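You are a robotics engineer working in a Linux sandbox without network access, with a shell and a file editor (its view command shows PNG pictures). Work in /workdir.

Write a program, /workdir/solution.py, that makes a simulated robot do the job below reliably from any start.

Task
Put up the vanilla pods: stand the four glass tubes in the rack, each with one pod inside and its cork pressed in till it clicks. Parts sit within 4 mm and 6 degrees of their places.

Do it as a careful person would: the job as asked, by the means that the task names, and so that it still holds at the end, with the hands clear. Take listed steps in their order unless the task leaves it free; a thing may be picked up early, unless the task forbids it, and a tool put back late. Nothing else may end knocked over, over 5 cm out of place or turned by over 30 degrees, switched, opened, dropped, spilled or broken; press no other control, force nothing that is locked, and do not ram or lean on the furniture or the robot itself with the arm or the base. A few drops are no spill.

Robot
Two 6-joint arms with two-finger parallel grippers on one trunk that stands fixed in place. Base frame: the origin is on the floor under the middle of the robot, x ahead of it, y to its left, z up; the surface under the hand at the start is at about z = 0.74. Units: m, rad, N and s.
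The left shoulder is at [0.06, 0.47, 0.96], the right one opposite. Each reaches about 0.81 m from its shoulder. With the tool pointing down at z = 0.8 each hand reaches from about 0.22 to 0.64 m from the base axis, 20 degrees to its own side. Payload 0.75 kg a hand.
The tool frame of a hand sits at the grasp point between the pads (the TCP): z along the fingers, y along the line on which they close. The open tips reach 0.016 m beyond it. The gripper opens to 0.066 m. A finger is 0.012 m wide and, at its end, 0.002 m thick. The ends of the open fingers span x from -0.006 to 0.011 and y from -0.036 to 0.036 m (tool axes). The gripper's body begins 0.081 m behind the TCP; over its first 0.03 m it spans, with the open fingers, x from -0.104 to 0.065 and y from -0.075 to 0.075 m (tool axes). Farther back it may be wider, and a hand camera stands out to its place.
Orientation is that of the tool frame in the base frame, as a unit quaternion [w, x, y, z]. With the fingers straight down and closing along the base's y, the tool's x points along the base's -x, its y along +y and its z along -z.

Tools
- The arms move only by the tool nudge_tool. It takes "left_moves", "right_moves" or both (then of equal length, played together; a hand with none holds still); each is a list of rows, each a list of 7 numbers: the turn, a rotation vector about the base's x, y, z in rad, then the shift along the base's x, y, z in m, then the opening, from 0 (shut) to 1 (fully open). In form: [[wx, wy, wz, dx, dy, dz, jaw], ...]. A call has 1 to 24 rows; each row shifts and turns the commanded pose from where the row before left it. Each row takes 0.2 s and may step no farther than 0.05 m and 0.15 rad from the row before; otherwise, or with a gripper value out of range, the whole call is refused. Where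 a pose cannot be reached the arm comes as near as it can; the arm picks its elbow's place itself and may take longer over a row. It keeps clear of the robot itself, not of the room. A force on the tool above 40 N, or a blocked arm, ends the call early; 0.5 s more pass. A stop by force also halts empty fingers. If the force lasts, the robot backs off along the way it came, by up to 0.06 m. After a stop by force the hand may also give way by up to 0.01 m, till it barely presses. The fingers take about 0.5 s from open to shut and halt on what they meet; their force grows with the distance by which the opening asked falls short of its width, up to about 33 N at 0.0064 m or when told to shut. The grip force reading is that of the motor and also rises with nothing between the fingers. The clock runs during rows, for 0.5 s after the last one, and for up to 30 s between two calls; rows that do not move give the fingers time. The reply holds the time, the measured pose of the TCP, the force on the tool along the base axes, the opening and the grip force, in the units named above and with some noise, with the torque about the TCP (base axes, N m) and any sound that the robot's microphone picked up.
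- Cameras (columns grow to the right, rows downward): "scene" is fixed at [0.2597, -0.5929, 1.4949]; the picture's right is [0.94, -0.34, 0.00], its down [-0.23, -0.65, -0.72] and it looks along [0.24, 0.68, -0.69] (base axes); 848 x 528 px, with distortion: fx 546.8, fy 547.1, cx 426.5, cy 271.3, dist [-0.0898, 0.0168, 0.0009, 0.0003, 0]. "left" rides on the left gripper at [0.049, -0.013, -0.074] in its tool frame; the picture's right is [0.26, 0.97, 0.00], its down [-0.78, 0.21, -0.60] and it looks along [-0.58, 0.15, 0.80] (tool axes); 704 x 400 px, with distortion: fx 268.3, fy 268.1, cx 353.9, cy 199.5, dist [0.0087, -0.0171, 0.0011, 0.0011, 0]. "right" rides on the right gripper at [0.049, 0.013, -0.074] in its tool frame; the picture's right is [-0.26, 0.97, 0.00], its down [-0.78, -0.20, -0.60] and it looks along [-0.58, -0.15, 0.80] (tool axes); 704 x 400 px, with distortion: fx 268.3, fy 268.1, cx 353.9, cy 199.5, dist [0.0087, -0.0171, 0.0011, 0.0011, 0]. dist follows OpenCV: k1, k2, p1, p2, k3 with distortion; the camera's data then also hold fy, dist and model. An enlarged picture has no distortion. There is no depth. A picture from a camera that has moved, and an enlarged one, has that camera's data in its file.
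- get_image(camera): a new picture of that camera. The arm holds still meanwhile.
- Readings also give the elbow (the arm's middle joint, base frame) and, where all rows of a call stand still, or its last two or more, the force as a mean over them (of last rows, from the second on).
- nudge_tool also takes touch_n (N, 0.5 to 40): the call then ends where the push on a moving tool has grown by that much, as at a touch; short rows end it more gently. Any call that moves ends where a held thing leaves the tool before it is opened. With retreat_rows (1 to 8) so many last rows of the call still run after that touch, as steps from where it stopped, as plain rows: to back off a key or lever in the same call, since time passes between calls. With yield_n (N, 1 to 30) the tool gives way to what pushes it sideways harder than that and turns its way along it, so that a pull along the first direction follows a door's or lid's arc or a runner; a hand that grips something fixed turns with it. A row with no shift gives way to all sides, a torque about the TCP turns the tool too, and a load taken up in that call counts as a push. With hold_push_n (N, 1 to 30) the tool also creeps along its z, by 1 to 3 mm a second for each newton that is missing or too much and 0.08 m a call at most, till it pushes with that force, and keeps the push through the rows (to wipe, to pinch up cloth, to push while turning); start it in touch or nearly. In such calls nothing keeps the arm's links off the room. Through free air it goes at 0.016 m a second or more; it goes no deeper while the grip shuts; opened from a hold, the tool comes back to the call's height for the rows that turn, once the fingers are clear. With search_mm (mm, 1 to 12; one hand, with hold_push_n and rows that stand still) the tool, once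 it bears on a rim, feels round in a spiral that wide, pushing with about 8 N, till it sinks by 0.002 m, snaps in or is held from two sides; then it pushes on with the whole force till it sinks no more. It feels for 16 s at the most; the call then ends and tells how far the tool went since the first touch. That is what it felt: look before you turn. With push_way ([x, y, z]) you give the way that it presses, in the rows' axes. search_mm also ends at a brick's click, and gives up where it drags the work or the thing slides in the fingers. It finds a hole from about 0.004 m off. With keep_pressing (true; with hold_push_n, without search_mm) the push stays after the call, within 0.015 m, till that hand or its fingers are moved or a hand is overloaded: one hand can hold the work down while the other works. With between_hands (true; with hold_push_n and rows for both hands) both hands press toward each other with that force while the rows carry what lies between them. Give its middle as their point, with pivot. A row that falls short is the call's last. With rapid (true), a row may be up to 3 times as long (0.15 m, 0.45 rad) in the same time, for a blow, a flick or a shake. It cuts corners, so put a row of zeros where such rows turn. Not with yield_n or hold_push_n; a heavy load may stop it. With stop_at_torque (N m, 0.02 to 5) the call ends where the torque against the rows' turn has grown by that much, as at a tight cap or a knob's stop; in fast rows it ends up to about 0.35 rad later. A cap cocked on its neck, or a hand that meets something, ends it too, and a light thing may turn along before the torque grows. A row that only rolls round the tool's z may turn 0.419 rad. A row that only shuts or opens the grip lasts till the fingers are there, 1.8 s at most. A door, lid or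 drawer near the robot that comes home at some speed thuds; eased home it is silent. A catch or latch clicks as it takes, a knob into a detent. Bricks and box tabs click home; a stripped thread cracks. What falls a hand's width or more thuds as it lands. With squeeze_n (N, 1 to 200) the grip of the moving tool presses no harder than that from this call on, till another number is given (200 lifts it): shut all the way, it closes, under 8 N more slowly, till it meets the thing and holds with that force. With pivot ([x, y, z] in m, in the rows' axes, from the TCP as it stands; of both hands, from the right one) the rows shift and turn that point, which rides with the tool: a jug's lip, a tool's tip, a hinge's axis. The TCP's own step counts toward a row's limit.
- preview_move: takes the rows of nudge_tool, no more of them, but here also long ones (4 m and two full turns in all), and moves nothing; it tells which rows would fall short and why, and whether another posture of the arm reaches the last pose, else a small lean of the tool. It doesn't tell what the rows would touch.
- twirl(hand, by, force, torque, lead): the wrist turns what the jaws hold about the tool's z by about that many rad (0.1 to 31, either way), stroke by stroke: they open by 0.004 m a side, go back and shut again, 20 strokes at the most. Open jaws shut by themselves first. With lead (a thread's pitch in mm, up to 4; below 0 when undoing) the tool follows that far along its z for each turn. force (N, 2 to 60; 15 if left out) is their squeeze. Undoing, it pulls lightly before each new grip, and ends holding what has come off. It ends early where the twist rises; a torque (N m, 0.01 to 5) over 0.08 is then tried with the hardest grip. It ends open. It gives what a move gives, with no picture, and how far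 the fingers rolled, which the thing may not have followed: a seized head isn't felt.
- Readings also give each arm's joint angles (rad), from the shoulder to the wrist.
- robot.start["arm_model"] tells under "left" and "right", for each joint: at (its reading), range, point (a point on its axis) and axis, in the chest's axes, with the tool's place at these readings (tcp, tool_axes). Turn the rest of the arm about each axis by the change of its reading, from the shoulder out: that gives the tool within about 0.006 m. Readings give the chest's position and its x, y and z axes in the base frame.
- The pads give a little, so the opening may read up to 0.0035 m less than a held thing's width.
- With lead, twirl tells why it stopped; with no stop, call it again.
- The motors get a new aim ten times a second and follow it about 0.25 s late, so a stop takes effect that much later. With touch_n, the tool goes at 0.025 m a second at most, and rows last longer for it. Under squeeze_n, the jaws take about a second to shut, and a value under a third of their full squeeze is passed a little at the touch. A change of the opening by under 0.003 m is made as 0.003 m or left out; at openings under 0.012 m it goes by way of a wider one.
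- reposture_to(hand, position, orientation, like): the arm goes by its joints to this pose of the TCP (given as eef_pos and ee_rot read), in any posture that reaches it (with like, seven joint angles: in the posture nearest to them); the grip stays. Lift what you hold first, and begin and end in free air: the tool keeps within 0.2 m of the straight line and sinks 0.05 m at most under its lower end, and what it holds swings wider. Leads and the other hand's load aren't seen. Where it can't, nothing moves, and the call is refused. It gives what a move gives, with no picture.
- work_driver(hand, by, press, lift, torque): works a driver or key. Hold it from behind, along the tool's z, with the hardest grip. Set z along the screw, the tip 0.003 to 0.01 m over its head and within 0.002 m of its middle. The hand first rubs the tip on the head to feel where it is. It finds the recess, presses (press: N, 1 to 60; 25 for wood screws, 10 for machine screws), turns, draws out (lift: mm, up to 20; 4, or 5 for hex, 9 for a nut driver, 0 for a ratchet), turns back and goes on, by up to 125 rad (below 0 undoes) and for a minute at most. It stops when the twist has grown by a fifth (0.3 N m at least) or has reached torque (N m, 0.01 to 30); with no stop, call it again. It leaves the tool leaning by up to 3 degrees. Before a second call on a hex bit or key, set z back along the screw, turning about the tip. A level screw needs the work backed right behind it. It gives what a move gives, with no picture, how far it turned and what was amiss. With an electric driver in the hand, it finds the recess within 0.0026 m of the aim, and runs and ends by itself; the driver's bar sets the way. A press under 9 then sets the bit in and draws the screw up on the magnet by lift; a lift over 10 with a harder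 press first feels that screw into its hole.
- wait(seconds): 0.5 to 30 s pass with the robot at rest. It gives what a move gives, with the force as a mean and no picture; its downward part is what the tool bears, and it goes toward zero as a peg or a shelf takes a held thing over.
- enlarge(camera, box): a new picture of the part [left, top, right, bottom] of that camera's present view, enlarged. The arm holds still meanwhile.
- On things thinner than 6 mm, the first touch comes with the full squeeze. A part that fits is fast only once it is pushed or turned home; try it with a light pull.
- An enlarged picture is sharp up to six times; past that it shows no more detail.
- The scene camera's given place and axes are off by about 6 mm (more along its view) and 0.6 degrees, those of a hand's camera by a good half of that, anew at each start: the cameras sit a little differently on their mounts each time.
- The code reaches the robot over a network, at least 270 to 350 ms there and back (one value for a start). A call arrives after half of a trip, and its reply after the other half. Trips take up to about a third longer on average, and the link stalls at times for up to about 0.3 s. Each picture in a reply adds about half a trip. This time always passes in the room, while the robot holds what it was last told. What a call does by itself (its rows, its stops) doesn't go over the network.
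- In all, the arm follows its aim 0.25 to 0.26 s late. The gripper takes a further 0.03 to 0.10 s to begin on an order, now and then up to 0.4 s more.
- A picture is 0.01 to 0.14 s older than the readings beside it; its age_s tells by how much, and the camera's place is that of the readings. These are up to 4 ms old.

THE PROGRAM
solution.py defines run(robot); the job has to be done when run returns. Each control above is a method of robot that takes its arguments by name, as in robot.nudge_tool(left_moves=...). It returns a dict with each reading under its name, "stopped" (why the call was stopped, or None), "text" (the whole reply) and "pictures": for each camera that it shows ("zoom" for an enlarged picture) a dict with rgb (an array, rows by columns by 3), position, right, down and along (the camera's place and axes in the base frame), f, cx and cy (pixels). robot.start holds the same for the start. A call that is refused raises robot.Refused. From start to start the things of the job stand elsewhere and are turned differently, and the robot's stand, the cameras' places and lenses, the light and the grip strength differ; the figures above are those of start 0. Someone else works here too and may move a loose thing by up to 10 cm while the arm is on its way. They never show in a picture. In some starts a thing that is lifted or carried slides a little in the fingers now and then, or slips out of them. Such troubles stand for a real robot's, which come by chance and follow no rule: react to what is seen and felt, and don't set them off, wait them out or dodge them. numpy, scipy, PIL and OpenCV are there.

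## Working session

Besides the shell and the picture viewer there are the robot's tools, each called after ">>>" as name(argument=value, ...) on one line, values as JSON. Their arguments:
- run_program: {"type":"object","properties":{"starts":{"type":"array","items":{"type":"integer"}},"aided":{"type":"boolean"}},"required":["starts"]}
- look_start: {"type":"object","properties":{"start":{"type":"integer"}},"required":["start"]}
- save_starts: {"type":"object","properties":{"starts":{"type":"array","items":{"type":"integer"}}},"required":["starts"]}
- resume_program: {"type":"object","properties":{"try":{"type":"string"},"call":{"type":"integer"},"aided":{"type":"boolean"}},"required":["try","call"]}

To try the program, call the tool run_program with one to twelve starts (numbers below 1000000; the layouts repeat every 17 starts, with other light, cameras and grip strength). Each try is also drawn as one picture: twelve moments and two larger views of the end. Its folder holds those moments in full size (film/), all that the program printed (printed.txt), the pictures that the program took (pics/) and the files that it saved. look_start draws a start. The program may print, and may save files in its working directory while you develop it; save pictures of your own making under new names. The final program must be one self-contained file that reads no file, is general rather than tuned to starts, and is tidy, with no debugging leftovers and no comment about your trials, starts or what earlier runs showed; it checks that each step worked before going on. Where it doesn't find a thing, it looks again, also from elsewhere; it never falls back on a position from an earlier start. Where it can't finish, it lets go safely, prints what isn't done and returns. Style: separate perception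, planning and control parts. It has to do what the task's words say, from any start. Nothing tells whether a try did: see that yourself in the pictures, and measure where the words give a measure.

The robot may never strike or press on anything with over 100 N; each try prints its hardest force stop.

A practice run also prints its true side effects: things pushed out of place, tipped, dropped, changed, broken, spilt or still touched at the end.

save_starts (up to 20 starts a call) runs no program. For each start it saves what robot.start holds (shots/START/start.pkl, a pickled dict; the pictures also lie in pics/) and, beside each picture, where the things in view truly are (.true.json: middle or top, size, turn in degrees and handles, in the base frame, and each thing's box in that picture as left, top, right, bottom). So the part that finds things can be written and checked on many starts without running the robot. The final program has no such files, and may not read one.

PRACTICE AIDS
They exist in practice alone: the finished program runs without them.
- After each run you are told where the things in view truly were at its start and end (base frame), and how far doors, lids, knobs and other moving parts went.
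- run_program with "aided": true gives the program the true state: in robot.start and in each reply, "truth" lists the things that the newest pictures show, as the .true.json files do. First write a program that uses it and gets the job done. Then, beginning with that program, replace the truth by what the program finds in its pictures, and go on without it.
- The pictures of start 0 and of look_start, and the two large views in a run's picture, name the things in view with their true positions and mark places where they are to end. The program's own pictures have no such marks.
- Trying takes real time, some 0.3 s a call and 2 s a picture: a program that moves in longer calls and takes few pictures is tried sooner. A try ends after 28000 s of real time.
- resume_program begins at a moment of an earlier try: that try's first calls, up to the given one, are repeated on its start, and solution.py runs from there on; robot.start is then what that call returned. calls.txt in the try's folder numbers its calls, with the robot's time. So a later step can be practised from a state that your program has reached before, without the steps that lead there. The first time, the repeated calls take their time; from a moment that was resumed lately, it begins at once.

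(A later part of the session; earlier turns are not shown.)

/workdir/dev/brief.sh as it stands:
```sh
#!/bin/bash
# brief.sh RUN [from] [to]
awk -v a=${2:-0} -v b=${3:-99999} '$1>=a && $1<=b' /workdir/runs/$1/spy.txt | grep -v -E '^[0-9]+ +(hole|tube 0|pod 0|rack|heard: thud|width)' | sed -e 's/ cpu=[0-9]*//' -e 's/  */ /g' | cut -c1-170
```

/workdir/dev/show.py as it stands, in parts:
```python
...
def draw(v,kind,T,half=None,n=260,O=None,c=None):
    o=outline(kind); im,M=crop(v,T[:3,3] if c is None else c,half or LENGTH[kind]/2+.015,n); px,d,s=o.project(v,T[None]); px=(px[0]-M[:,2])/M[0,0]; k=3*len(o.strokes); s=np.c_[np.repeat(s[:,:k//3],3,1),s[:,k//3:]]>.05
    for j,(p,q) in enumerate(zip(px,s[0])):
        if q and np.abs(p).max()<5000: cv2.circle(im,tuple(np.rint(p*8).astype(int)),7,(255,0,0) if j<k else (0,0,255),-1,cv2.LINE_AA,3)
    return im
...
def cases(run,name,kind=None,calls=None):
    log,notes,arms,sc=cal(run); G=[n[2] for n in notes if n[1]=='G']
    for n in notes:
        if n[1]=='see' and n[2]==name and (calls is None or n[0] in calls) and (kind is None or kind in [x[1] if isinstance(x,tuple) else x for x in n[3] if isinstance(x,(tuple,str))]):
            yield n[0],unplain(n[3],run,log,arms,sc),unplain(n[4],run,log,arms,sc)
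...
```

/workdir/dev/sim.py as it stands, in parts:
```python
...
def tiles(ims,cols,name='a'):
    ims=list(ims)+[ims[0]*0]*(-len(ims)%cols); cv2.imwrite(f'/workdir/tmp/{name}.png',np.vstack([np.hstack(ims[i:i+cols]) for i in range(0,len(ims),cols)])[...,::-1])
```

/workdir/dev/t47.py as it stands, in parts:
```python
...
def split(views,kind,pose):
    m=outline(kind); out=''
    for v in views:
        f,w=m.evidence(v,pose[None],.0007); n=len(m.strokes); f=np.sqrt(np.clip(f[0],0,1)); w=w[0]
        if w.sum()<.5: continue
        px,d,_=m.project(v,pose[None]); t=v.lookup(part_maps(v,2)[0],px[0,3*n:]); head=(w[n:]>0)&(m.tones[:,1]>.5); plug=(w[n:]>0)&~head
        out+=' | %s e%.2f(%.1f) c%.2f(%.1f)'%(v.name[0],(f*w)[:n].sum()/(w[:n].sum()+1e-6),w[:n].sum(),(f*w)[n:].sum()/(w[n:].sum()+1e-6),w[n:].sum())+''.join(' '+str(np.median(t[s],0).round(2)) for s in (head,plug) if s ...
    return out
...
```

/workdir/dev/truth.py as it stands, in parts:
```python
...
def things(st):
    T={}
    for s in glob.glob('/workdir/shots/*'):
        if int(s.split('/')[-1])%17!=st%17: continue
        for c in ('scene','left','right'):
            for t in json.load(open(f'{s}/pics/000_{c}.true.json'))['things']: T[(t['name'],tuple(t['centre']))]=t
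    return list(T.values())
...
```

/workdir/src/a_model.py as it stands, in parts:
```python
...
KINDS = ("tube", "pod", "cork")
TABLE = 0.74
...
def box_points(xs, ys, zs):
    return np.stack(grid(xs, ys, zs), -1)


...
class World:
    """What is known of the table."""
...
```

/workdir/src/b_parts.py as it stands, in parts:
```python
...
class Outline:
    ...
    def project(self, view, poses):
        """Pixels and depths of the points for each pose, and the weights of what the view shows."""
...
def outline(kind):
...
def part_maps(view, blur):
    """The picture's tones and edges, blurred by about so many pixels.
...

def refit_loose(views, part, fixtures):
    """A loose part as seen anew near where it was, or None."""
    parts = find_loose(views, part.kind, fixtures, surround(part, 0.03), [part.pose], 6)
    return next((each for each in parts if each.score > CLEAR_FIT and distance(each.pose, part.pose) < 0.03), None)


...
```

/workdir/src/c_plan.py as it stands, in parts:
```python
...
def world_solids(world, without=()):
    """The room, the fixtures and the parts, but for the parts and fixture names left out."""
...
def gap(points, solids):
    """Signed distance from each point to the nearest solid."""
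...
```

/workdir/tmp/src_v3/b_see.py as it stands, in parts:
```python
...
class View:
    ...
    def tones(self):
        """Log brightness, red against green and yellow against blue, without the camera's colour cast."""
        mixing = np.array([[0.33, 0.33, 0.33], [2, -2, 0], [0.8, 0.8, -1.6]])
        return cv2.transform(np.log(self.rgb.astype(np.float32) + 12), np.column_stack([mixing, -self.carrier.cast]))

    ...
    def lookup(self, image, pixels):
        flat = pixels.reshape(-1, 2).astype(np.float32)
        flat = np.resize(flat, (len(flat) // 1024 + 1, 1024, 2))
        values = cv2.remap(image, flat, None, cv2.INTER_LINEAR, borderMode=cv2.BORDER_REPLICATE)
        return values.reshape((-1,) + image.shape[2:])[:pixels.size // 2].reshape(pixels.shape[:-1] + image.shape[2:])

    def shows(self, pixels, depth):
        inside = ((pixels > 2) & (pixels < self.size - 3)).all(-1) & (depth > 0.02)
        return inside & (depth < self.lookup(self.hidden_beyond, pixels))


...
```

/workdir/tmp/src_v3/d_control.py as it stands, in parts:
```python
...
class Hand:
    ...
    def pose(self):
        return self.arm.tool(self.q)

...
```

View /workdir/tmp/a.png

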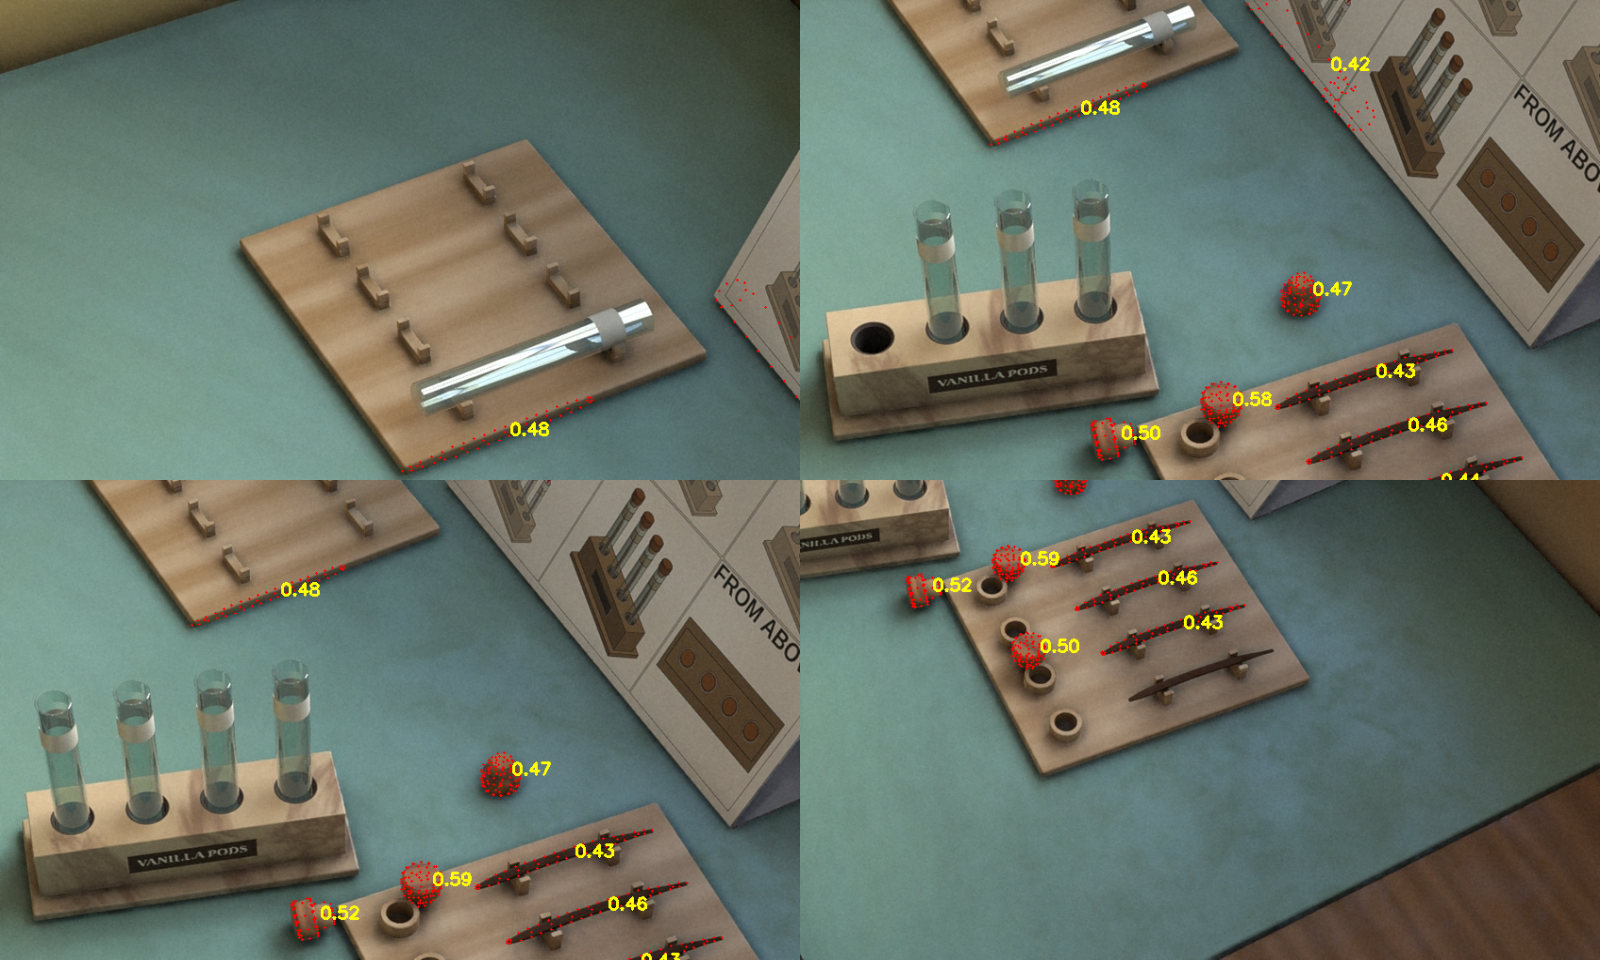

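```bash
cd /workdir/dev; cat > t56.py <<'EOF'
from show import *
import glob
def face(v,p):
    o=outline(p.kind); px,d,wt=o.project(v,p.pose[None]); n=len(o.strokes); px=px[0,3*n:]; ok=wt[0,n:]>0
    if p.kind=='cork': ok[9:]=False
    return v.lookup(part_maps(v,1)[0],px[ok])
def table(v,F):
    pts=box_points(np.linspace(.3,.72,22),np.linspace(-.38,.6,50),[TABLE]); pts=pts[gap(pts,world_solids(World(F))[1:])>.03]
    px,d=v.project(pts); return v.lookup(v.tones(),px)[v.shows(px,d)]
for f in sorted(glob.glob('/workdir/runs/01[789]_*')):
    run=f.split('/')[-1]; S={k:[] for k in (*KINDS,'table')}; H={k:[] for k in (*KINDS,'table')}
    try:
      for c,a,r in cases(run,'refit_loose'):
        if r is None or r.score<.35: continue
        for v in a[0]:
            D=S if v.name=='scene' else H; D[r.kind]+=list(face(v,r)); D['table']+=list(table(v,a[2]))
    except Exception as e: print(run,e); continue
    for n,D in (('s',S),('h',H)): print(run[2:].replace('_start','_'),n,'  '.join('%s %s'%(k[:3],' '.join('%5.2f'%x for x in np.median(D[k],0)) if D[k] else ' '*17) for k in D))
EOF
python t56.py
```

```text
7_0 s tub  5.10  0.03  0.25  pod  4.03  0.31  0.33  cor                    tab  4.79 -0.39  0.11
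7_0 h tub  5.14  0.03  0.27  pod  3.86  0.43  0.43  cor                    tab  4.80 -0.40  0.09
7_12 s tub                    pod  4.25  0.38  0.33  cor  4.65  0.60  0.81  tab  4.95 -0.41  0.01
7_12 h tub  5.18  0.01  0.22  pod  4.29  0.39  0.32  cor  4.81  0.53  0.79  tab  4.98 -0.43  0.02
7_9 s tub  5.17  0.04  0.24  pod  4.25  0.30  0.29  cor                    tab  4.84 -0.39  0.11
7_9 h tub  5.23  0.04  0.25  pod  4.23  0.39  0.32  cor                    tab  4.97 -0.39  0.08
8_11 s tub  4.91  0.07  0.21  pod  3.96  0.54  0.56  cor  4.84  0.39  0.57  tab  4.69 -0.38  0.05
8_11 h tub  4.88  0.01  0.20  pod  3.94  0.50  0.54  cor  4.67  0.59  0.88  tab  4.64 -0.43  0.02
8_14 s tub  4.90  0.08  0.27  pod                    cor                    tab  4.67 -0.42  0.07
8_14 h tub  4.98 -0.05  0.22  pod                    cor                    tab  4.74 -0.56 -0.03
8_5 s tub  5.05  0.06  0.25  pod  4.13  0.37  0.28  cor  4.73  0.55  0.69  tab  4.77 -0.38  0.07
8_5 h tub  4.95  0.01  0.22  pod  4.15  0.37  0.32  cor  4.73  0.61  0.85  tab  4.74 -0.45  0.03
9_19 s tub  4.91  0.04  0.20  pod  3.74  0.45  0.31  cor  4.24  0.65  0.77  tab  4.59 -0.40  0.01
9_19 h tub  4.94 -0.02  0.20  pod  3.78  0.40  0.33  cor  3.78  0.51  0.78  tab  4.55 -0.37  0.10
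9_20 s tub  5.02  0.03  0.23  pod  3.89  0.41  0.40  cor  4.19  0.48  0.77  tab  4.78 -0.40  0.07
9_20 h tub  5.06  0.00  0.20  pod  3.86  0.43  0.48  cor  4.04  0.58  0.92  tab  4.67 -0.44  0.02
9_24 s tub  5.10  0.07  0.25  pod  4.07  0.53  0.41  cor  4.72  0.69  0.93  tab  4.83 -0.42  0.04
9_24 h tub  5.05  0.01  0.23  pod  4.00  0.45  0.39  cor  4.56  0.58  0.85  tab  4.75 -0.44  0.03
9_27 s tub  4.89 -0.01  0.15  pod  4.04  0.37  0.29  cor  4.70  0.60  0.84  tab  4.64 -0.40  0.03
9_27 h tub  4.65  0.01  0.17  pod  4.08  0.42  0.34  cor  4.63  0.62  0.82  tab  4.38 -0.40  0.03
9_29 s tub  4.96  0.01  0.16  pod  3.81  0.61  0.65  cor                    tab  4.74 -0.40  0.05
9_29 h tub  4.75  0.02  0.17  pod  3.77  0.56  0.59  cor                    tab  4.55 -0.43 -0.01
9_31 s tub  5.11  0.03  0.27  pod  4.16  0.36  0.32  cor  4.75  0.51  0.64  tab  4.83 -0.42  0.06
9_31 h tub  5.03  0.02  0.26  pod  4.10  0.36  0.29  cor  4.28  0.61  0.87  tab  4.84 -0.45  0.03
9_33 s tub  5.11  0.01  0.16  pod  4.07  0.49  0.41  cor  4.60  0.64  0.78  tab  4.81 -0.39  0.09
9_33 h tub  5.20 -0.03  0.12  pod  4.11  0.42  0.34  cor  4.70  0.58  0.82  tab  4.89 -0.45 -0.00
9_34 s tub  4.95  0.05  0.22  pod  3.84  0.56  0.60  cor                    tab  4.60 -0.37  0.07
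9_34 h tub  4.93 -0.02  0.17  pod  3.95  0.48  0.54  cor                    tab  4.72 -0.46 -0.00
```

```bash
cd /workdir; for r in 31 34 20 24 33; do echo == $r; dev/brief.sh 019_start$r | grep -v -E 'reg |cork 0.*;' | grep -B7 -A3 -E 'SETBACK in (draw_rack|put_in)|fingers|new place|stopped' | cut -c1-140; done
```

```text
== 31
0 calibrate t=0
59 calibrate True [0.8 0.6]
59 survey t=154
68 world rack [0.547 0.229 0.223] [0.1 -0.0] |||
68 draw_rack t=161
72 SETBACK in draw_rack the rack is not where it was seen
72 survey t=204
75 moved rack [-0.064 0.001 -0.006]
82 world rack [0.483 0.229 0.231] [-0.3 -0.7] |||
== 34
258 near pod 0.63 moved 2.5 err[-0.9 0.3 -0.3] tilt 88/90
266 put_in right 3 t=700
277 held pod 0.48 foot moved [2.5 -6.4 -0.1] err[1.3 -1.1 -2.7] tilt 1/1 tube off [0.6 -0.0 0.0]
284 lower True [1.1 0.2 1.0]
289 fetch pod 2 t=748
289 chose right [610.0 -118.8 764.3] lean 22 angle 110
293 near pod 0.67 moved 1.6 err[0.3 -0.2 -0.8] tilt 90/90
300 SETBACK in fetch the fingers met something on their way
300 survey t=774
319 world rack [ 0.395 0.051 -0.141] [-0.5 -0.9] t|t|t|tp
319 fetch pod 2 t=821
== 20
58 survey t=144
68 world rack [0.619 0.07 1.136] [0.2 0.2] |||
68 draw_rack t=153
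92 survey t=237
94 moved rack [-0.005 0.004 0.073]
101 world rack [ 0.476 0.009 -0.016] [-0.3 -0.3] |||
101 draw_rack t=242
112 SETBACK in draw_rack the fingers did not get hold
112 survey t=298
115 moved rack [ 0.073 -0.022 0.006]
122 world rack [ 0.548 -0.013 -0.016] [0.0 -0.2] |||
--
530 held pod 0.34 foot moved [2.0 -1.7 -0.7] err[0.3 -0.2 -1.6] tilt 0/0 tube off [-0.6 0.1 0.0]
536 lower True [-0.2 -0.4 1.7]
541 survey t=1512
560 world rack [ 0.398 0.013 -0.25 ] [-0.1 -0.4] tp|tp|tp|tp
560 fetch cork 3 t=1557
560 chose right [484.0 -230.8 761.7] lean 31 angle 30
563 near cork 0.58 moved 1.5 err[-0.5 0.4 -0.4] tilt 1/0
573 stopped in row 8 (right hand): the held thing left the tool; the commanded pose is now the measured [-0. 0. -0.] [3. 3. 0.]
576 SETBACK in fetch the right arm stopped: stopped in row 8 (right hand): the held thing left the tool; the commanded pose is now the measu
576 survey t=1622
578 moved pod board [-0.007 -0. -0. ]
592 world rack [ 0.398 0.013 -0.25 ] [-0.1 -0.4] tp|tp|tp|tp
== 24
239 lower True [-0.1 0.3 -0.5]
244 fetch tube 0 t=632
244 chose left [593.7 257.8 766.8] lean 8 angle 90
248 near tube 0.57 moved 1.0 err[-0.1 -0.7 0.5] tilt 90/90
255 put_in left 0 t=660
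266 held tube 0.10 foot moved [1.2 3.1 0.2] err[12.8 27.8 -5.4] tilt 1/31 
271 lower True [-1.5 0.5 -1.7]
276 SETBACK in put_in the tube is not seen in its place
276 survey t=713
296 world rack [ 0.387 0.025 -0.156] [0.5 -0.3] |t|t|t
296 fetch tube 0 t=765
--
323 held tube 0.51 foot moved [0.9 -1.5 -0.9] err[-0.0 0.1 -0.8] tilt 1/1 
327 lower True [0.1 0.9 -0.3]
332 survey t=881
352 world rack [ 0.388 0.025 -0.155] [0.6 -0.3] t|t|t|t
352 fetch pod 3 t=936
352 chose right [605.7 -308.2 763.3] lean 11 angle 100
356 near pod 0.73 moved 2.0 err[0.3 -1.1 0.4] tilt 89/90
366 SETBACK in fetch the fingers did not get hold
366 survey t=997
384 world rack [ 0.388 0.025 -0.155] [0.6 -0.4] t|t|t|t
384 fetch pod 3 t=1037
== 33
403 survey t=1030
423 world rack [ 0.391 0.028 -0.107] [0.8 -0.6] tp|tp|tp|tp
423 fetch cork 3 t=1077
423 chose right [476.4 -160.8 761.9] lean 27 angle 30
427 near cork 0.53 moved 9.0 err[0.3 2.2 1.5] tilt 31/3
431 near cork 0.45 moved 13.6 err[-2.7 -0.4 1.0] tilt 17/3
435 near cork 0.48 moved 6.5 err[-0.3 0.7 -0.1] tilt 3/3
435 SETBACK in fetch the cork is seen in a new place each time
435 survey t=1150
453 world rack [ 0.391 0.028 -0.108] [0.8 -0.6] tp|tp|tp|tp
453 fetch cork 3 t=1200
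```

```bash
cd /workdir; dev/brief.sh 019_start24 244 330 | cut -c1-150; cd dev; python show.py 019_start24 248 277 | cut -c1-170;  python show.py 019_start34 292 301 | cut -c1-170
```

```text
244 fetch tube 0 t=632
244 chose left [593.7 257.8 766.8] lean 8 angle 90
248 near tube 0.57 moved 1.0 err[-0.1 -0.7 0.5] tilt 90/90
255 put_in left 0 t=660
261 reg right True [-1.0 -0.4 -0.2] head 74
265 reg right True [1.3 -0.7 -0.6] head 9
266 reg scene True [0.2 0.6 -0.4] head 71
266 held tube 0.10 foot moved [1.2 3.1 0.2] err[12.8 27.8 -5.4] tilt 1/31 
271 lower True [-1.5 0.5 -1.7]
276 SETBACK in put_in the tube is not seen in its place
276 survey t=713
296 world rack [ 0.387 0.025 -0.156] [0.5 -0.3] |t|t|t
296 cork 0.63 err[-0.5 -0.2 0.6] tilt 179/180; 0.60 err[0.2 0.9 -0.9] tilt 1/0; 0.57 err[0.2 0.6 -1.2] tilt 2/0; 0.56 err[0.6 1.0 -1.2] tilt 1/0
296 fetch tube 0 t=765
296 chose left [290.1 -44.2 788.1] lean 13 angle 80
300 near tube 0.40 moved 8.0 err[-0.9 -0.3 0.4] tilt 65/64
311 put_in left 0 t=827
319 reg right True [-0.7 0.6 -0.8] head 95
322 reg right True [1.8 -1.5 -1.2] head 10
323 reg scene True [0.2 0.5 -0.6] head 71
323 held tube 0.51 foot moved [0.9 -1.5 -0.9] err[-0.0 0.1 -0.8] tilt 1/1 
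327 lower True [0.1 0.9 -0.3]
248 enlarge left
249 648 l 6 [615.1 263.5 799.4] lag [  1 -26   3   2  -4   1] F [ 6 -2  0] w41.6 
   settle 0 [-0.7 -0.5 -0.7] [-0.7 -0.5 -0.7] [-0.1  0.2  0.1]
250 650 l 7 [615.5 260.2 768. ] lag [  2 -39  14   1 -10   0] F [16 -6 -3] w41.6 
251 652 l 4 [614.2 260.9 767.8] lag [  2 -28  -8   3   3   0] F [-1  0 -2] w41.6 
252 653 l 4 [614.9 260.6 770.8] lag [  2 -27  -7   3   0   1] F [ 2  0 -2] w41.6 
253 655 l 4 [616.2 259.7 772.3] lag [  2 -27  -5   1   1  -1] F [17 -7 -2] w41.6 
   settle 3 [-0.6 -0.1 -4.4] [ 0.1 -0.5 -0.1] [0.  0.7 0.1]
254 658 l 4 [617.2 259.8 773.4] lag [  2 -27  -1   3   0   2] F [-1  1 -1] w22.4 
255 660 l 8 [616.2 261.  828.9] lag [  2 -34  -1   4   0  -2] F [22 -6 -2] w22.4 
   > put_in ['left', 0]
256 664 r 9 [295.1 -33.1 898.5] lag [ -6 -11  -9  -8   6   9] F [-2 -1  0] w0.0 
257 670 l 20 [456.5 193.1 885.1] lag [  0 -43   0   2   7  -3] F [16 -9 -5] w21.0 
258 675 l 20 [312.7  40.6 921.6] lag [ -1 -20  -3   3  10   4] F [ 6 -3 -3] w20.3 
259 677 l 4 [312.6  40.7 921.7] lag [  0 -19  -3   1   6   2] F [ 3 -3 -2] w20.3 
260 678 l 4 [312.4  40.8 919.4] lag [  0 -20  -3   2   5   5] F [-1  0 -1] w20.3 
   settle 2 [ 1.9 -1.5  3.1] [ 0.5 -0.6  0.9] [ 0.4 -0.4  0.1]
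261 enlarge right
262 684 r 21 [187.  -36.7 893.7] lag [  2 -23 -12  -2   5  -1] F [-2 -3 -6] w0.0 
263 690 r 21 [147.4 -49.6 902.9] lag [ -2 -10  -5  -4  -3  -6] F [-1 -7  0] w0.0 
264 695 r 20 [201.2  41.8 925.5] lag [ -4 -19  -5  -6  -3   2] F [ 0 -6  0] w0.0 
265 enlarge right
266 enlarge scene
   > lower ['left']
267 699 l 5 [311.4  40.3 907. ] lag [  2 -24  -2   8   2   0] F [ 1  0 -3] w20.3 
268 701 l 4 [312.7  39.7 908. ] lag [  1 -23  -2   3   7   3] F [ 5 -4 -5] w20.3 
269 702 l 4 [311.7  40.1 907.7] lag [  1 -23  -2   6   7   2] F [ 0  0 -3] w20.3 
   settle 2 [-0.6  1.2 -1.3] [ 0.   0.4 -0.5] [-0.2  0.1 -0.2]
270 705 l 8 [310.8  39.3 890.1] lag [  0 -19  -3   8   7  -2] F [-2  1  1] w20.3 
271 707 l 7 [310.1  39.9 861.1] lag [  0 -23  -7   7   8   5] F [-5  2  0] w20.3 
272 708 l 2 [310.6  39.5 861.9] lag [  0 -22  -5   7   8   5] F [-2  0 -2] w36.4 
273 711 l 7 [320.1  61.9 861. ] lag [ -1 -22  -2   3   9   2] F [ 0 -1 -2] w36.4 
274 713 l 6 [334.8  95.  861. ] lag [  1 -23  -3   3   7   1] F [ 1  0 -3] w36.4 
275 enlarge scene
276 enlarge right
   > survey []
292 enlarge scene
293 enlarge right
294 764 r 6 [ 617.3 -123.   801.9] lag [  1 -11 -18   4   5   0] F [-16 -11   1] w23.7 
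295 766 r 4 [ 616.2 -123.4  793.3] lag [  1 -18 -26   6  16  -6] F [ 4  3 -2] w23.7 
296 767 r 4 [ 616.7 -123.3  796.7] lag [  1 -17 -23   5   9  -7] F [-1 -1 -1] w23.7 
   settle 2 [-0.4 -0.4  3.9] [-1.  -0.7 -1.3] [ 0.2 -0.  -0.2]
297 769 r 7 [ 624.6 -116.7  778.7] lag [ -1 -13  -4   8  -2  -2] F [-19 -13   3] w23.7 
298 770 r 1 [ 625.6 -116.1  781.6] lag [  1 -17 -13   5   4  -7] F [11  8 -1] w23.7 
299 772 r 2 [ 624.8 -116.5  778.8] lag [  1 -17 -22   5  11  -7] F [14  8 -2] w23.7 
300 774 r 8 [ 610.9 -125.7  827.5] lag [ -1 -21 -18   4   7  -3] F [-9 -6 -2] w23.7 
   > survey []
```

```bash
cd /workdir/dev; cat > t57.py <<'EOF'
from show import *
ims=[]
for c,a,r in cases('019_start24','refit_held',calls=[266]):
    vs,held,tool=a
    for v in vs: ims.append(draw(v,'tube',tool@r.pose,half=.14,n=400))
for c,a,r in cases('019_start33','refit_loose',calls=[427,431,435]):
    for v in a[0]: ims.append(draw(v,'cork',r.pose,half=.035,n=400))
tiles(ims,4)
EOF
python t57.py
```

```text
(no output)
```

View /workdir/tmp/a.png

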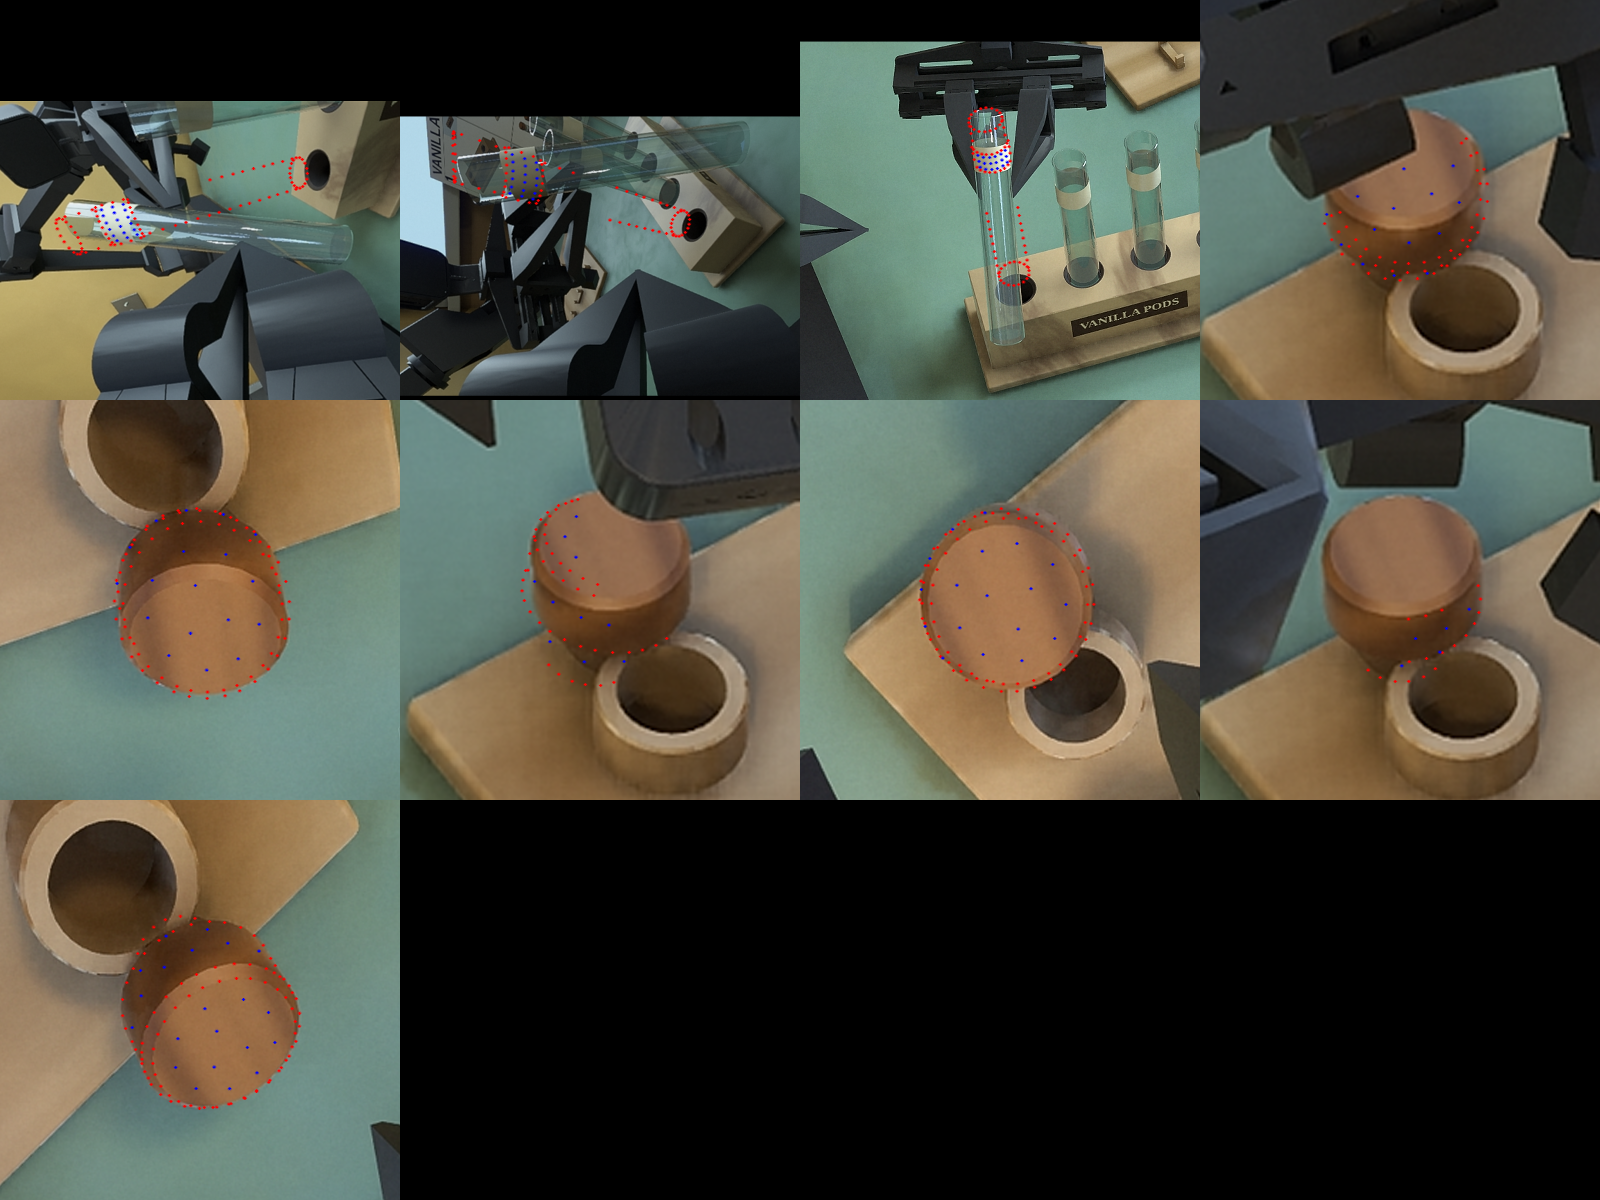

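```bash
cd /workdir; for k in tube pod cork; do echo $k; grep -h "held $k" runs/01[89]_*/spy.txt | awk '{print $4}' | sort -n | tr '\n' ' '; echo; done; grep -h -E "held .* 0\.[012]" runs/01[89]_*/spy.txt | sed 's/  */ /g'; grep -h 'held None' runs/01[89]_*/spy.txt; grep -h -E "near cork" runs/01[89]_*/spy.txt | sed 's/  */ /g' | awk '{print $4,$6,$NF}' | tr '\n' ';'; cd dev; python - <<'EOF'
import truth as TR, collections
print(sorted(collections.Counter(round(t['tilt']) for s in range(17) for t in TR.things(s) if t['name']=='cork').items()))
EOF
```

```text
tube
0.10 0.26 0.26 0.28 0.31 0.31 0.32 0.32 0.32 0.33 0.35 0.35 0.35 0.36 0.36 0.36 0.36 0.36 0.37 0.37 0.37 0.38 0.39 0.40 0.40 0.40 0.41 0.41 0.42 0.42 0.43 0.44 0.44 0.44 0.44 0.44 0.45 0.45 0.45 0.46 0.46 0.47 0.47 0.47 0.47 0.48 0.51 0.51 0.52 0.54 
pod
0.34 0.37 0.38 0.38 0.41 0.41 0.42 0.42 0.43 0.44 0.48 0.48 0.48 0.48 0.49 0.49 0.49 0.50 0.51 0.51 0.51 0.52 0.54 0.55 0.55 0.55 0.55 0.57 0.57 0.58 0.58 0.59 0.60 0.60 0.61 0.62 0.63 0.65 0.66 0.66 0.68 
cork
0.29 0.31 0.35 0.35 0.36 0.37 0.40 0.40 0.40 0.40 0.40 0.42 0.44 0.44 0.44 0.45 0.46 0.46 0.47 0.48 0.48 0.49 0.50 0.50 0.50 0.50 0.52 0.52 0.54 0.54 0.54 0.54 0.56 0.56 0.57 
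162 held tube 0.39 foot moved [0.9 -2.6 -0.2] err[0.7 -0.6 0.1] tilt 0/0 
296 held pod 0.43 foot moved [-0.7 2.5 -2.8] err[1.2 -1.3 -2.2] tilt 1/1 tube off [1.3 -0.5 0.0]
328 held pod 0.38 foot moved [-1.7 3.0 -0.9] err[1.6 -0.4 0.1] tilt 1/1 tube off [0.9 -0.9 0.0]
385 held pod 0.41 foot moved [0.3 1.0 -2.8] err[1.5 -1.1 -0.0] tilt 2/2 tube off [1.4 -1.3 0.0]
423 held pod 0.37 foot moved [-1.6 -0.6 -3.6] err[0.9 -1.0 -1.3] tilt 2/1 tube off [0.0 -0.7 0.0]
474 held cork 0.45 foot moved [-1.9 -0.2 1.4] err[0.8 -0.6 -0.1] tilt 1/1 tube off [1.3 -0.6 0.0]
531 held cork 0.35 foot moved [-3.6 -0.4 -0.7] err[2.4 1.2 0.6] tilt 2/1 tube off [0.9 -0.9 0.0]
624 held cork 0.44 foot moved [-1.9 -0.7 -2.6] err[1.5 -0.0 -0.7] tilt 1/1 tube off [1.5 -1.2 0.0]
695 held cork 0.56 foot moved [-2.3 -0.8 -4.0] err[-0.2 -1.2 -0.7] tilt 3/2 tube off [0.0 -0.6 0.0]
337 held tube 0.36 foot moved [-0.3 4.8 0.0] err[-1.3 1.2 -0.7] tilt 1/1 
133 held tube 0.35 foot moved [0.0 -0.4 1.9] err[-0.3 -0.1 0.0] tilt 0/0 
274 held pod 0.66 foot moved [2.3 -3.5 1.7] err[0.5 -1.0 1.2] tilt 2/2 tube off [-0.4 -1.5 0.0]
309 held pod 0.58 foot moved [2.5 -4.6 3.2] err[0.9 -0.5 0.6] tilt 1/1 tube off [-0.1 -0.6 0.0]
341 held pod 0.66 foot moved [2.6 -1.6 2.1] err[-0.5 0.0 -0.1] tilt 1/1 tube off [-0.8 0.3 0.0]
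377 held pod 0.48 foot moved [1.8 -1.0 -1.1] err[-0.9 -1.0 -2.4] tilt 1/1 tube off [-0.4 -0.8 0.0]
424 held cork 0.40 foot moved [-0.1 -2.9 1.5] err[0.0 -1.0 -0.1] tilt 0/1 tube off [-0.4 -1.6 0.0]
451 held cork 0.50 foot moved [0.1 -3.7 1.2] err[-0.3 -0.5 -0.7] tilt 2/1 tube off [-0.1 -0.7 0.0]
483 held cork 0.50 foot moved [-0.0 -3.3 2.3] err[-0.7 0.1 -0.2] tilt 4/4 tube off [-0.7 0.2 0.0]
499 held cork 0.54 foot moved [0.1 -0.2 0.5] err[-0.5 -0.1 -1.4] tilt 1/1 tube off [-0.7 0.2 0.0]
590 held cork 0.40 foot moved [-0.3 -3.2 2.0] err[-0.7 -0.9 -0.9] tilt 2/3 tube off [-0.4 -0.8 0.0]
125 held tube 0.44 foot moved [-0.8 -0.4 1.9] err[0.2 0.2 0.1] tilt 1/1 
219 held tube 0.46 foot moved [-1.2 -0.7 3.1] err[0.3 0.2 -1.2] tilt 0/0 
272 held pod 0.42 foot moved [6.8 2.0 -1.9] err[2.1 -1.3 -1.5] tilt 2/3 tube off [0.5 -0.7 0.0]
305 held pod 0.41 foot moved [3.0 -4.8 -0.6] err[0.9 -2.2 -0.6] tilt 2/3 tube off [-0.2 -0.9 0.0]
315 held pod 0.60 foot moved [3.6 3.2 1.2] err[1.8 -0.2 -0.7] tilt 2/3 tube off [-0.2 -0.9 0.0]
349 held pod 0.68 foot moved [1.5 -0.4 0.5] err[0.7 -0.1 -1.1] tilt 1/1 tube off [-0.8 0.0 0.0]
379 held pod 0.62 foot moved [3.0 0.3 0.1] err[2.1 -0.8 -0.7] tilt 1/0 tube off [0.6 -1.1 0.0]
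430 held cork 0.31 foot moved [1.3 -2.4 -2.4] err[1.1 -2.3 -0.9] tilt 1/0 tube off [0.5 -0.7 0.0]
461 held cork 0.47 foot moved [-0.1 -2.3 1.3] err[0.4 -0.6 -0.7] tilt 3/3 tube off [-0.1 -0.9 0.0]
525 held cork 0.56 foot moved [-1.1 -0.8 -0.5] err[0.1 -0.3 -1.3] tilt 3/3 tube off [-0.4 0.1 0.0]
591 held cork 0.57 foot moved [1.8 -1.5 -0.8] err[0.2 -1.2 -0.6] tilt 0/1 tube off [0.9 -0.2 0.0]
240 held tube 0.26 foot moved [-0.1 -2.2 0.7] err[-0.6 0.5 0.6] tilt 1/0 
276 held tube 0.28 foot moved [-0.3 0.9 -0.3] err[-0.4 0.0 -0.6] tilt 1/0 
285 held tube 0.36 foot moved [1.0 -1.0 0.6] err[0.7 0.0 -0.7] tilt 0/0 
339 held pod 0.48 foot moved [1.9 -1.2 0.3] err[0.4 -0.9 -0.0] tilt 0/0 tube off [0.4 -0.9 0.0]
371 held pod 0.51 foot moved [2.9 6.8 -0.1] err[0.0 -0.8 -0.7] tilt 5/5 tube off [0.0 -1.0 0.0]
405 held pod 0.49 foot moved [2.4 0.9 0.2] err[1.7 -0.9 -1.3] tilt 1/1 tube off [0.6 0.0 0.0]
530 held pod 0.34 foot moved [2.0 -1.7 -0.7] err[0.3 -0.2 -1.6] tilt 0/0 tube off [-0.6 0.1 0.0]
611 held cork 0.48 foot moved [1.2 0.6 0.5] err[0.5 -0.8 -0.5] tilt 0/1 tube off [0.5 -0.9 0.0]
640 held cork 0.50 foot moved [3.3 0.4 -0.8] err[-0.3 0.0 -0.1] tilt 6/5 tube off [0.1 -0.9 0.0]
710 held cork 0.36 foot moved [-0.2 -0.5 0.2] err[1.2 -0.1 -0.1] tilt 0/1 tube off [0.7 0.1 0.0]
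775 held cork 0.46 foot moved [-0.7 -1.1 0.8] err[-0.4 0.4 -0.7] tilt 1/1 tube off [-0.6 0.1 0.0]
266 held tube 0.10 foot moved [1.2 3.1 0.2] err[12.8 27.8 -5.4] tilt 1/31 
323 held tube 0.51 foot moved [0.9 -1.5 -0.9] err[-0.0 0.1 -0.8] tilt 1/1 
417 held pod 0.65 foot moved [0.8 2.7 0.5] err[1.6 -1.1 -1.6] tilt 0/1 tube off [0.8 0.3 0.0]
454 held pod 0.42 foot moved [0.5 2.4 -0.4] err[1.6 0.1 -0.2] tilt 2/2 tube off [0.3 -0.1 0.0]
489 held pod 0.59 foot moved [0.4 2.1 0.0] err[1.4 -0.3 -0.5] tilt 1/1 tube off [0.9 0.4 0.0]
525 held pod 0.61 foot moved [0.4 1.7 -2.2] err[2.3 -1.4 -2.9] tilt 1/1 tube off [0.4 -1.1 0.0]
580 held cork 0.37 foot moved [-0.1 -2.0 0.0] err[1.7 -1.4 -0.5] tilt 1/1 tube off [0.8 0.3 0.0]
608 held cork 0.40 foot moved [-0.5 -0.5 -1.7] err[0.2 -0.7 -0.9] tilt 1/0 tube off [0.4 -0.2 0.0]
640 held cork 0.48 foot moved [-0.8 -1.6 -1.6] err[1.2 -0.1 -0.7] tilt 1/1 tube off [0.9 0.4 0.0]
712 held cork 0.50 foot moved [1.4 -2.1 -2.2] err[1.4 -0.6 -1.2] tilt 2/3 tube off [0.4 -1.1 0.0]
121 held tube 0.43 foot moved [1.0 -1.5 0.2] err[0.1 -0.6 -0.5] tilt 1/1 
158 held tube 0.47 foot moved [1.4 -1.6 2.7] err[0.7 0.5 0.2] tilt 0/1 
224 held tube 0.45 foot moved [-2.3 -7.6 0.1] err[-0.2 -1.0 -0.6] tilt 3/3 
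281 held pod 0.38 foot moved [6.5 -8.4 -0.4] err[1.2 -0.8 -1.6] tilt 6/6 tube off [0.4 -1.1 0.0]
290 held pod 0.49 foot moved [-0.1 0.2 -0.4] err[1.2 -0.8 -1.7] tilt 0/1 tube off [0.4 -1.1 0.0]
320 held pod 0.63 foot moved [1.6 -1.8 1.2] err[0.8 -0.7 -1.0] tilt 1/1 tube off [0.2 -0.5 0.0]
354 held pod 0.55 foot moved [1.5 0.2 1.6] err[1.9 -1.0 -0.7] tilt 1/1 tube off [0.9 -0.9 0.0]
383 held pod 0.55 foot moved [1.5 -0.7 -0.5] err[1.0 -1.5 -1.9] tilt 1/1 tube off [-0.4 -1.3 0.0]
435 held cork 0.54 foot moved [-0.0 -0.3 -7.4] err[0.8 -0.7 -0.5] tilt 0/0 tube off [0.5 -1.1 0.0]
470 held cork 0.49 foot moved [0.6 -0.5 -0.3] err[0.8 -0.2 -0.7] tilt 1/1 tube off [0.2 -0.6 0.0]
505 held cork 0.44 foot moved [0.6 -0.9 -1.7] err[0.9 -1.3 -0.8] tilt 1/2 tube off [0.9 -1.0 0.0]
544 held cork 0.52 foot moved [-1.8 -2.8 -1.3] err[0.4 -1.6 -1.2] tilt 1/0 tube off [-0.4 -1.5 0.0]
128 held tube 0.42 foot moved [1.0 0.2 1.1] err[0.0 0.1 -0.6] tilt 0/0 
329 held pod 0.60 foot moved [0.9 0.4 -1.2] err[-0.2 -0.7 -0.7] tilt 1/1 tube off [0.6 -0.4 0.0]
365 held pod 0.58 foot moved [-0.5 0.3 1.3] err[-1.1 -0.3 -0.3] tilt 1/2 tube off [-1.1 0.1 0.0]
399 held pod 0.51 foot moved [1.2 -3.8 3.2] err[0.1 -1.0 2.2] tilt 2/2 tube off [0.3 -0.4 0.0]
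179 held tube 0.52 foot moved [0.3 -2.5 0.6] err[0.8 0.6 0.2] tilt 1/1 
215 held tube 0.44 foot moved [1.0 -0.6 1.1] err[1.2 1.1 0.1] tilt 1/0 
347 held pod 0.57 foot moved [4.9 4.4 -0.5] err[1.7 -0.1 -1.0] tilt 3/4 tube off [0.4 -0.7 0.0]
382 held pod 0.55 foot moved [2.9 12.7 0.1] err[0.5 -0.4 -0.0] tilt 7/8 tube off [-0.6 -0.5 0.0]
391 held pod 0.57 foot moved [0.9 -0.3 -1.6] err[0.9 0.2 -0.9] tilt 1/1 tube off [-0.6 -0.5 0.0]
436 held pod 0.54 foot moved [0.5 -3.5 -0.3] err[0.7 -0.7 0.1] tilt 0/1 tube off [0.5 -0.4 0.0]
479 held pod 0.52 foot moved [-0.3 -2.5 0.7] err[0.0 -1.7 -1.4] tilt 1/1 tube off [-0.5 -0.2 0.0]
531 held cork 0.52 foot moved [1.1 -0.6 -0.2] err[0.8 -0.0 -0.2] tilt 1/0 tube off [0.4 -0.7 0.0]
555 held cork 0.54 foot moved [0.4 -0.5 0.4] err[-0.8 -0.5 0.2] tilt 1/1 tube off [-0.5 -0.5 0.0]
581 held cork 0.46 foot moved [-0.5 -0.8 -1.8] err[1.4 -1.1 -0.9] tilt 1/0 tube off [0.5 -0.3 0.0]
615 held cork 0.54 foot moved [-0.6 -1.1 -3.6] err[-0.0 0.2 -1.0] tilt 1/1 tube off [-0.5 -0.2 0.0]
234 held tube 0.26 foot moved [0.5 -0.6 -1.8] err[1.2 0.4 -1.3] tilt 1/1 
291 held pod 0.50 foot moved [2.7 0.7 -0.7] err[2.4 0.1 -1.0] tilt 0/1 tube off [1.3 0.4 0.0]
322 held pod 0.49 foot moved [1.4 -1.3 -2.2] err[0.9 0.1 -0.7] tilt 2/2 tube off [0.6 -0.2 0.0]
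355 held pod 0.51 foot moved [2.4 -1.6 1.4] err[2.3 0.4 0.3] tilt 1/1 tube off [-0.1 -0.7 0.0]
394 held pod 0.48 foot moved [2.7 -0.5 1.3] err[3.0 0.4 -1.0] tilt 1/1 tube off [1.2 -0.2 0.0]
480 held cork 0.42 foot moved [0.9 -0.0 -0.4] err[1.1 0.6 -0.0] tilt 2/3 tube off [1.4 0.2 0.0]
516 held cork 0.35 foot moved [-0.2 -1.1 -0.4] err[0.5 0.3 -0.1] tilt 2/2 tube off [0.6 -0.3 0.0]
534 held cork 0.40 foot moved [-0.3 -0.4 -1.3] err[0.3 -0.2 -0.8] tilt 2/1 tube off [0.6 -0.3 0.0]
548 held cork 0.40 foot moved [1.1 0.0 1.7] err[0.7 1.1 -0.2] tilt 3/0 tube off [0.6 -0.3 0.0]
589 held cork 0.29 foot moved [-0.2 -0.7 -0.4] err[0.2 -1.9 -1.7] tilt 2/2 tube off [-0.1 -0.8 0.0]
667 held cork 0.44 foot moved [2.2 -0.1 0.5] err[1.6 -0.3 -0.2] tilt 1/2 tube off [1.3 -0.3 0.0]
226 held tube 0.45 foot moved [0.7 0.6 0.0] err[0.2 0.6 -0.4] tilt 0/1 
277 held pod 0.48 foot moved [2.5 -6.4 -0.1] err[1.3 -1.1 -2.7] tilt 1/1 tube off [0.6 -0.0 0.0]
342 held pod 0.44 foot moved [3.4 -5.5 0.4] err[-0.6 -1.8 -0.9] tilt 0/0 tube off [0.2 0.4 0.0]
374 held pod 0.55 foot moved [3.7 -2.4 -0.6] err[1.3 -0.8 -2.8] tilt 1/1 tube off [-0.3 -1.2 0.0]
0.58 1.2 2/3;0.49 2.2 64/64;0.56 0.8 179/180;None  None;0.33 0.8 90/90;0.62 0.8 178/180;0.33 0.4 89/90;0.59 0.5 1/0;0.58 2.5 1/0;0.60 2.9 2/0;0.53 27.2 178/180;0.52 2.2 178/180;0.51 2.3 62/63;0.61 1.3 1/0;0.51 1.6 63/63;0.60 0.5 180/180;0.51 0.4 87/90;0.59 1.2 180/180;0.43 2.1 90/90;0.58 1.5 1/0;0.55 1.3 90/90;0.48 1.6 85/90;0.58 0.4 179/180;0.55 0.6 91/90;0.47 1.0 91/90;0.65 1.2 0/0;0.61 1.7 1/0;0.58 0.7 1/0;0.62 1.9 179/180;0.68 10.5 91/90;0.63 0.9 93/90;0.58 1.0 3/3;0.64 1.1 1/0;0.46 3.0 92/90;0.52 0.8 0/0;0.61 1.0 1/0;0.65 1.6 1/0;0.65 1.0 64/64;0.42 0.5 90/90;0.53 9.0 31/3;0.45 13.6 17/3;0.48 6.5 3/3;0.64 1.2 4/3;0.66 0.9 2/0;0.48 1.8 5/3;0.40 0.8 180/180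;0.58 1.0 91/90;[(0, 35), (3, 11), (4, 2), (64, 2), (65, 1), (90, 6), (180, 14)]
```

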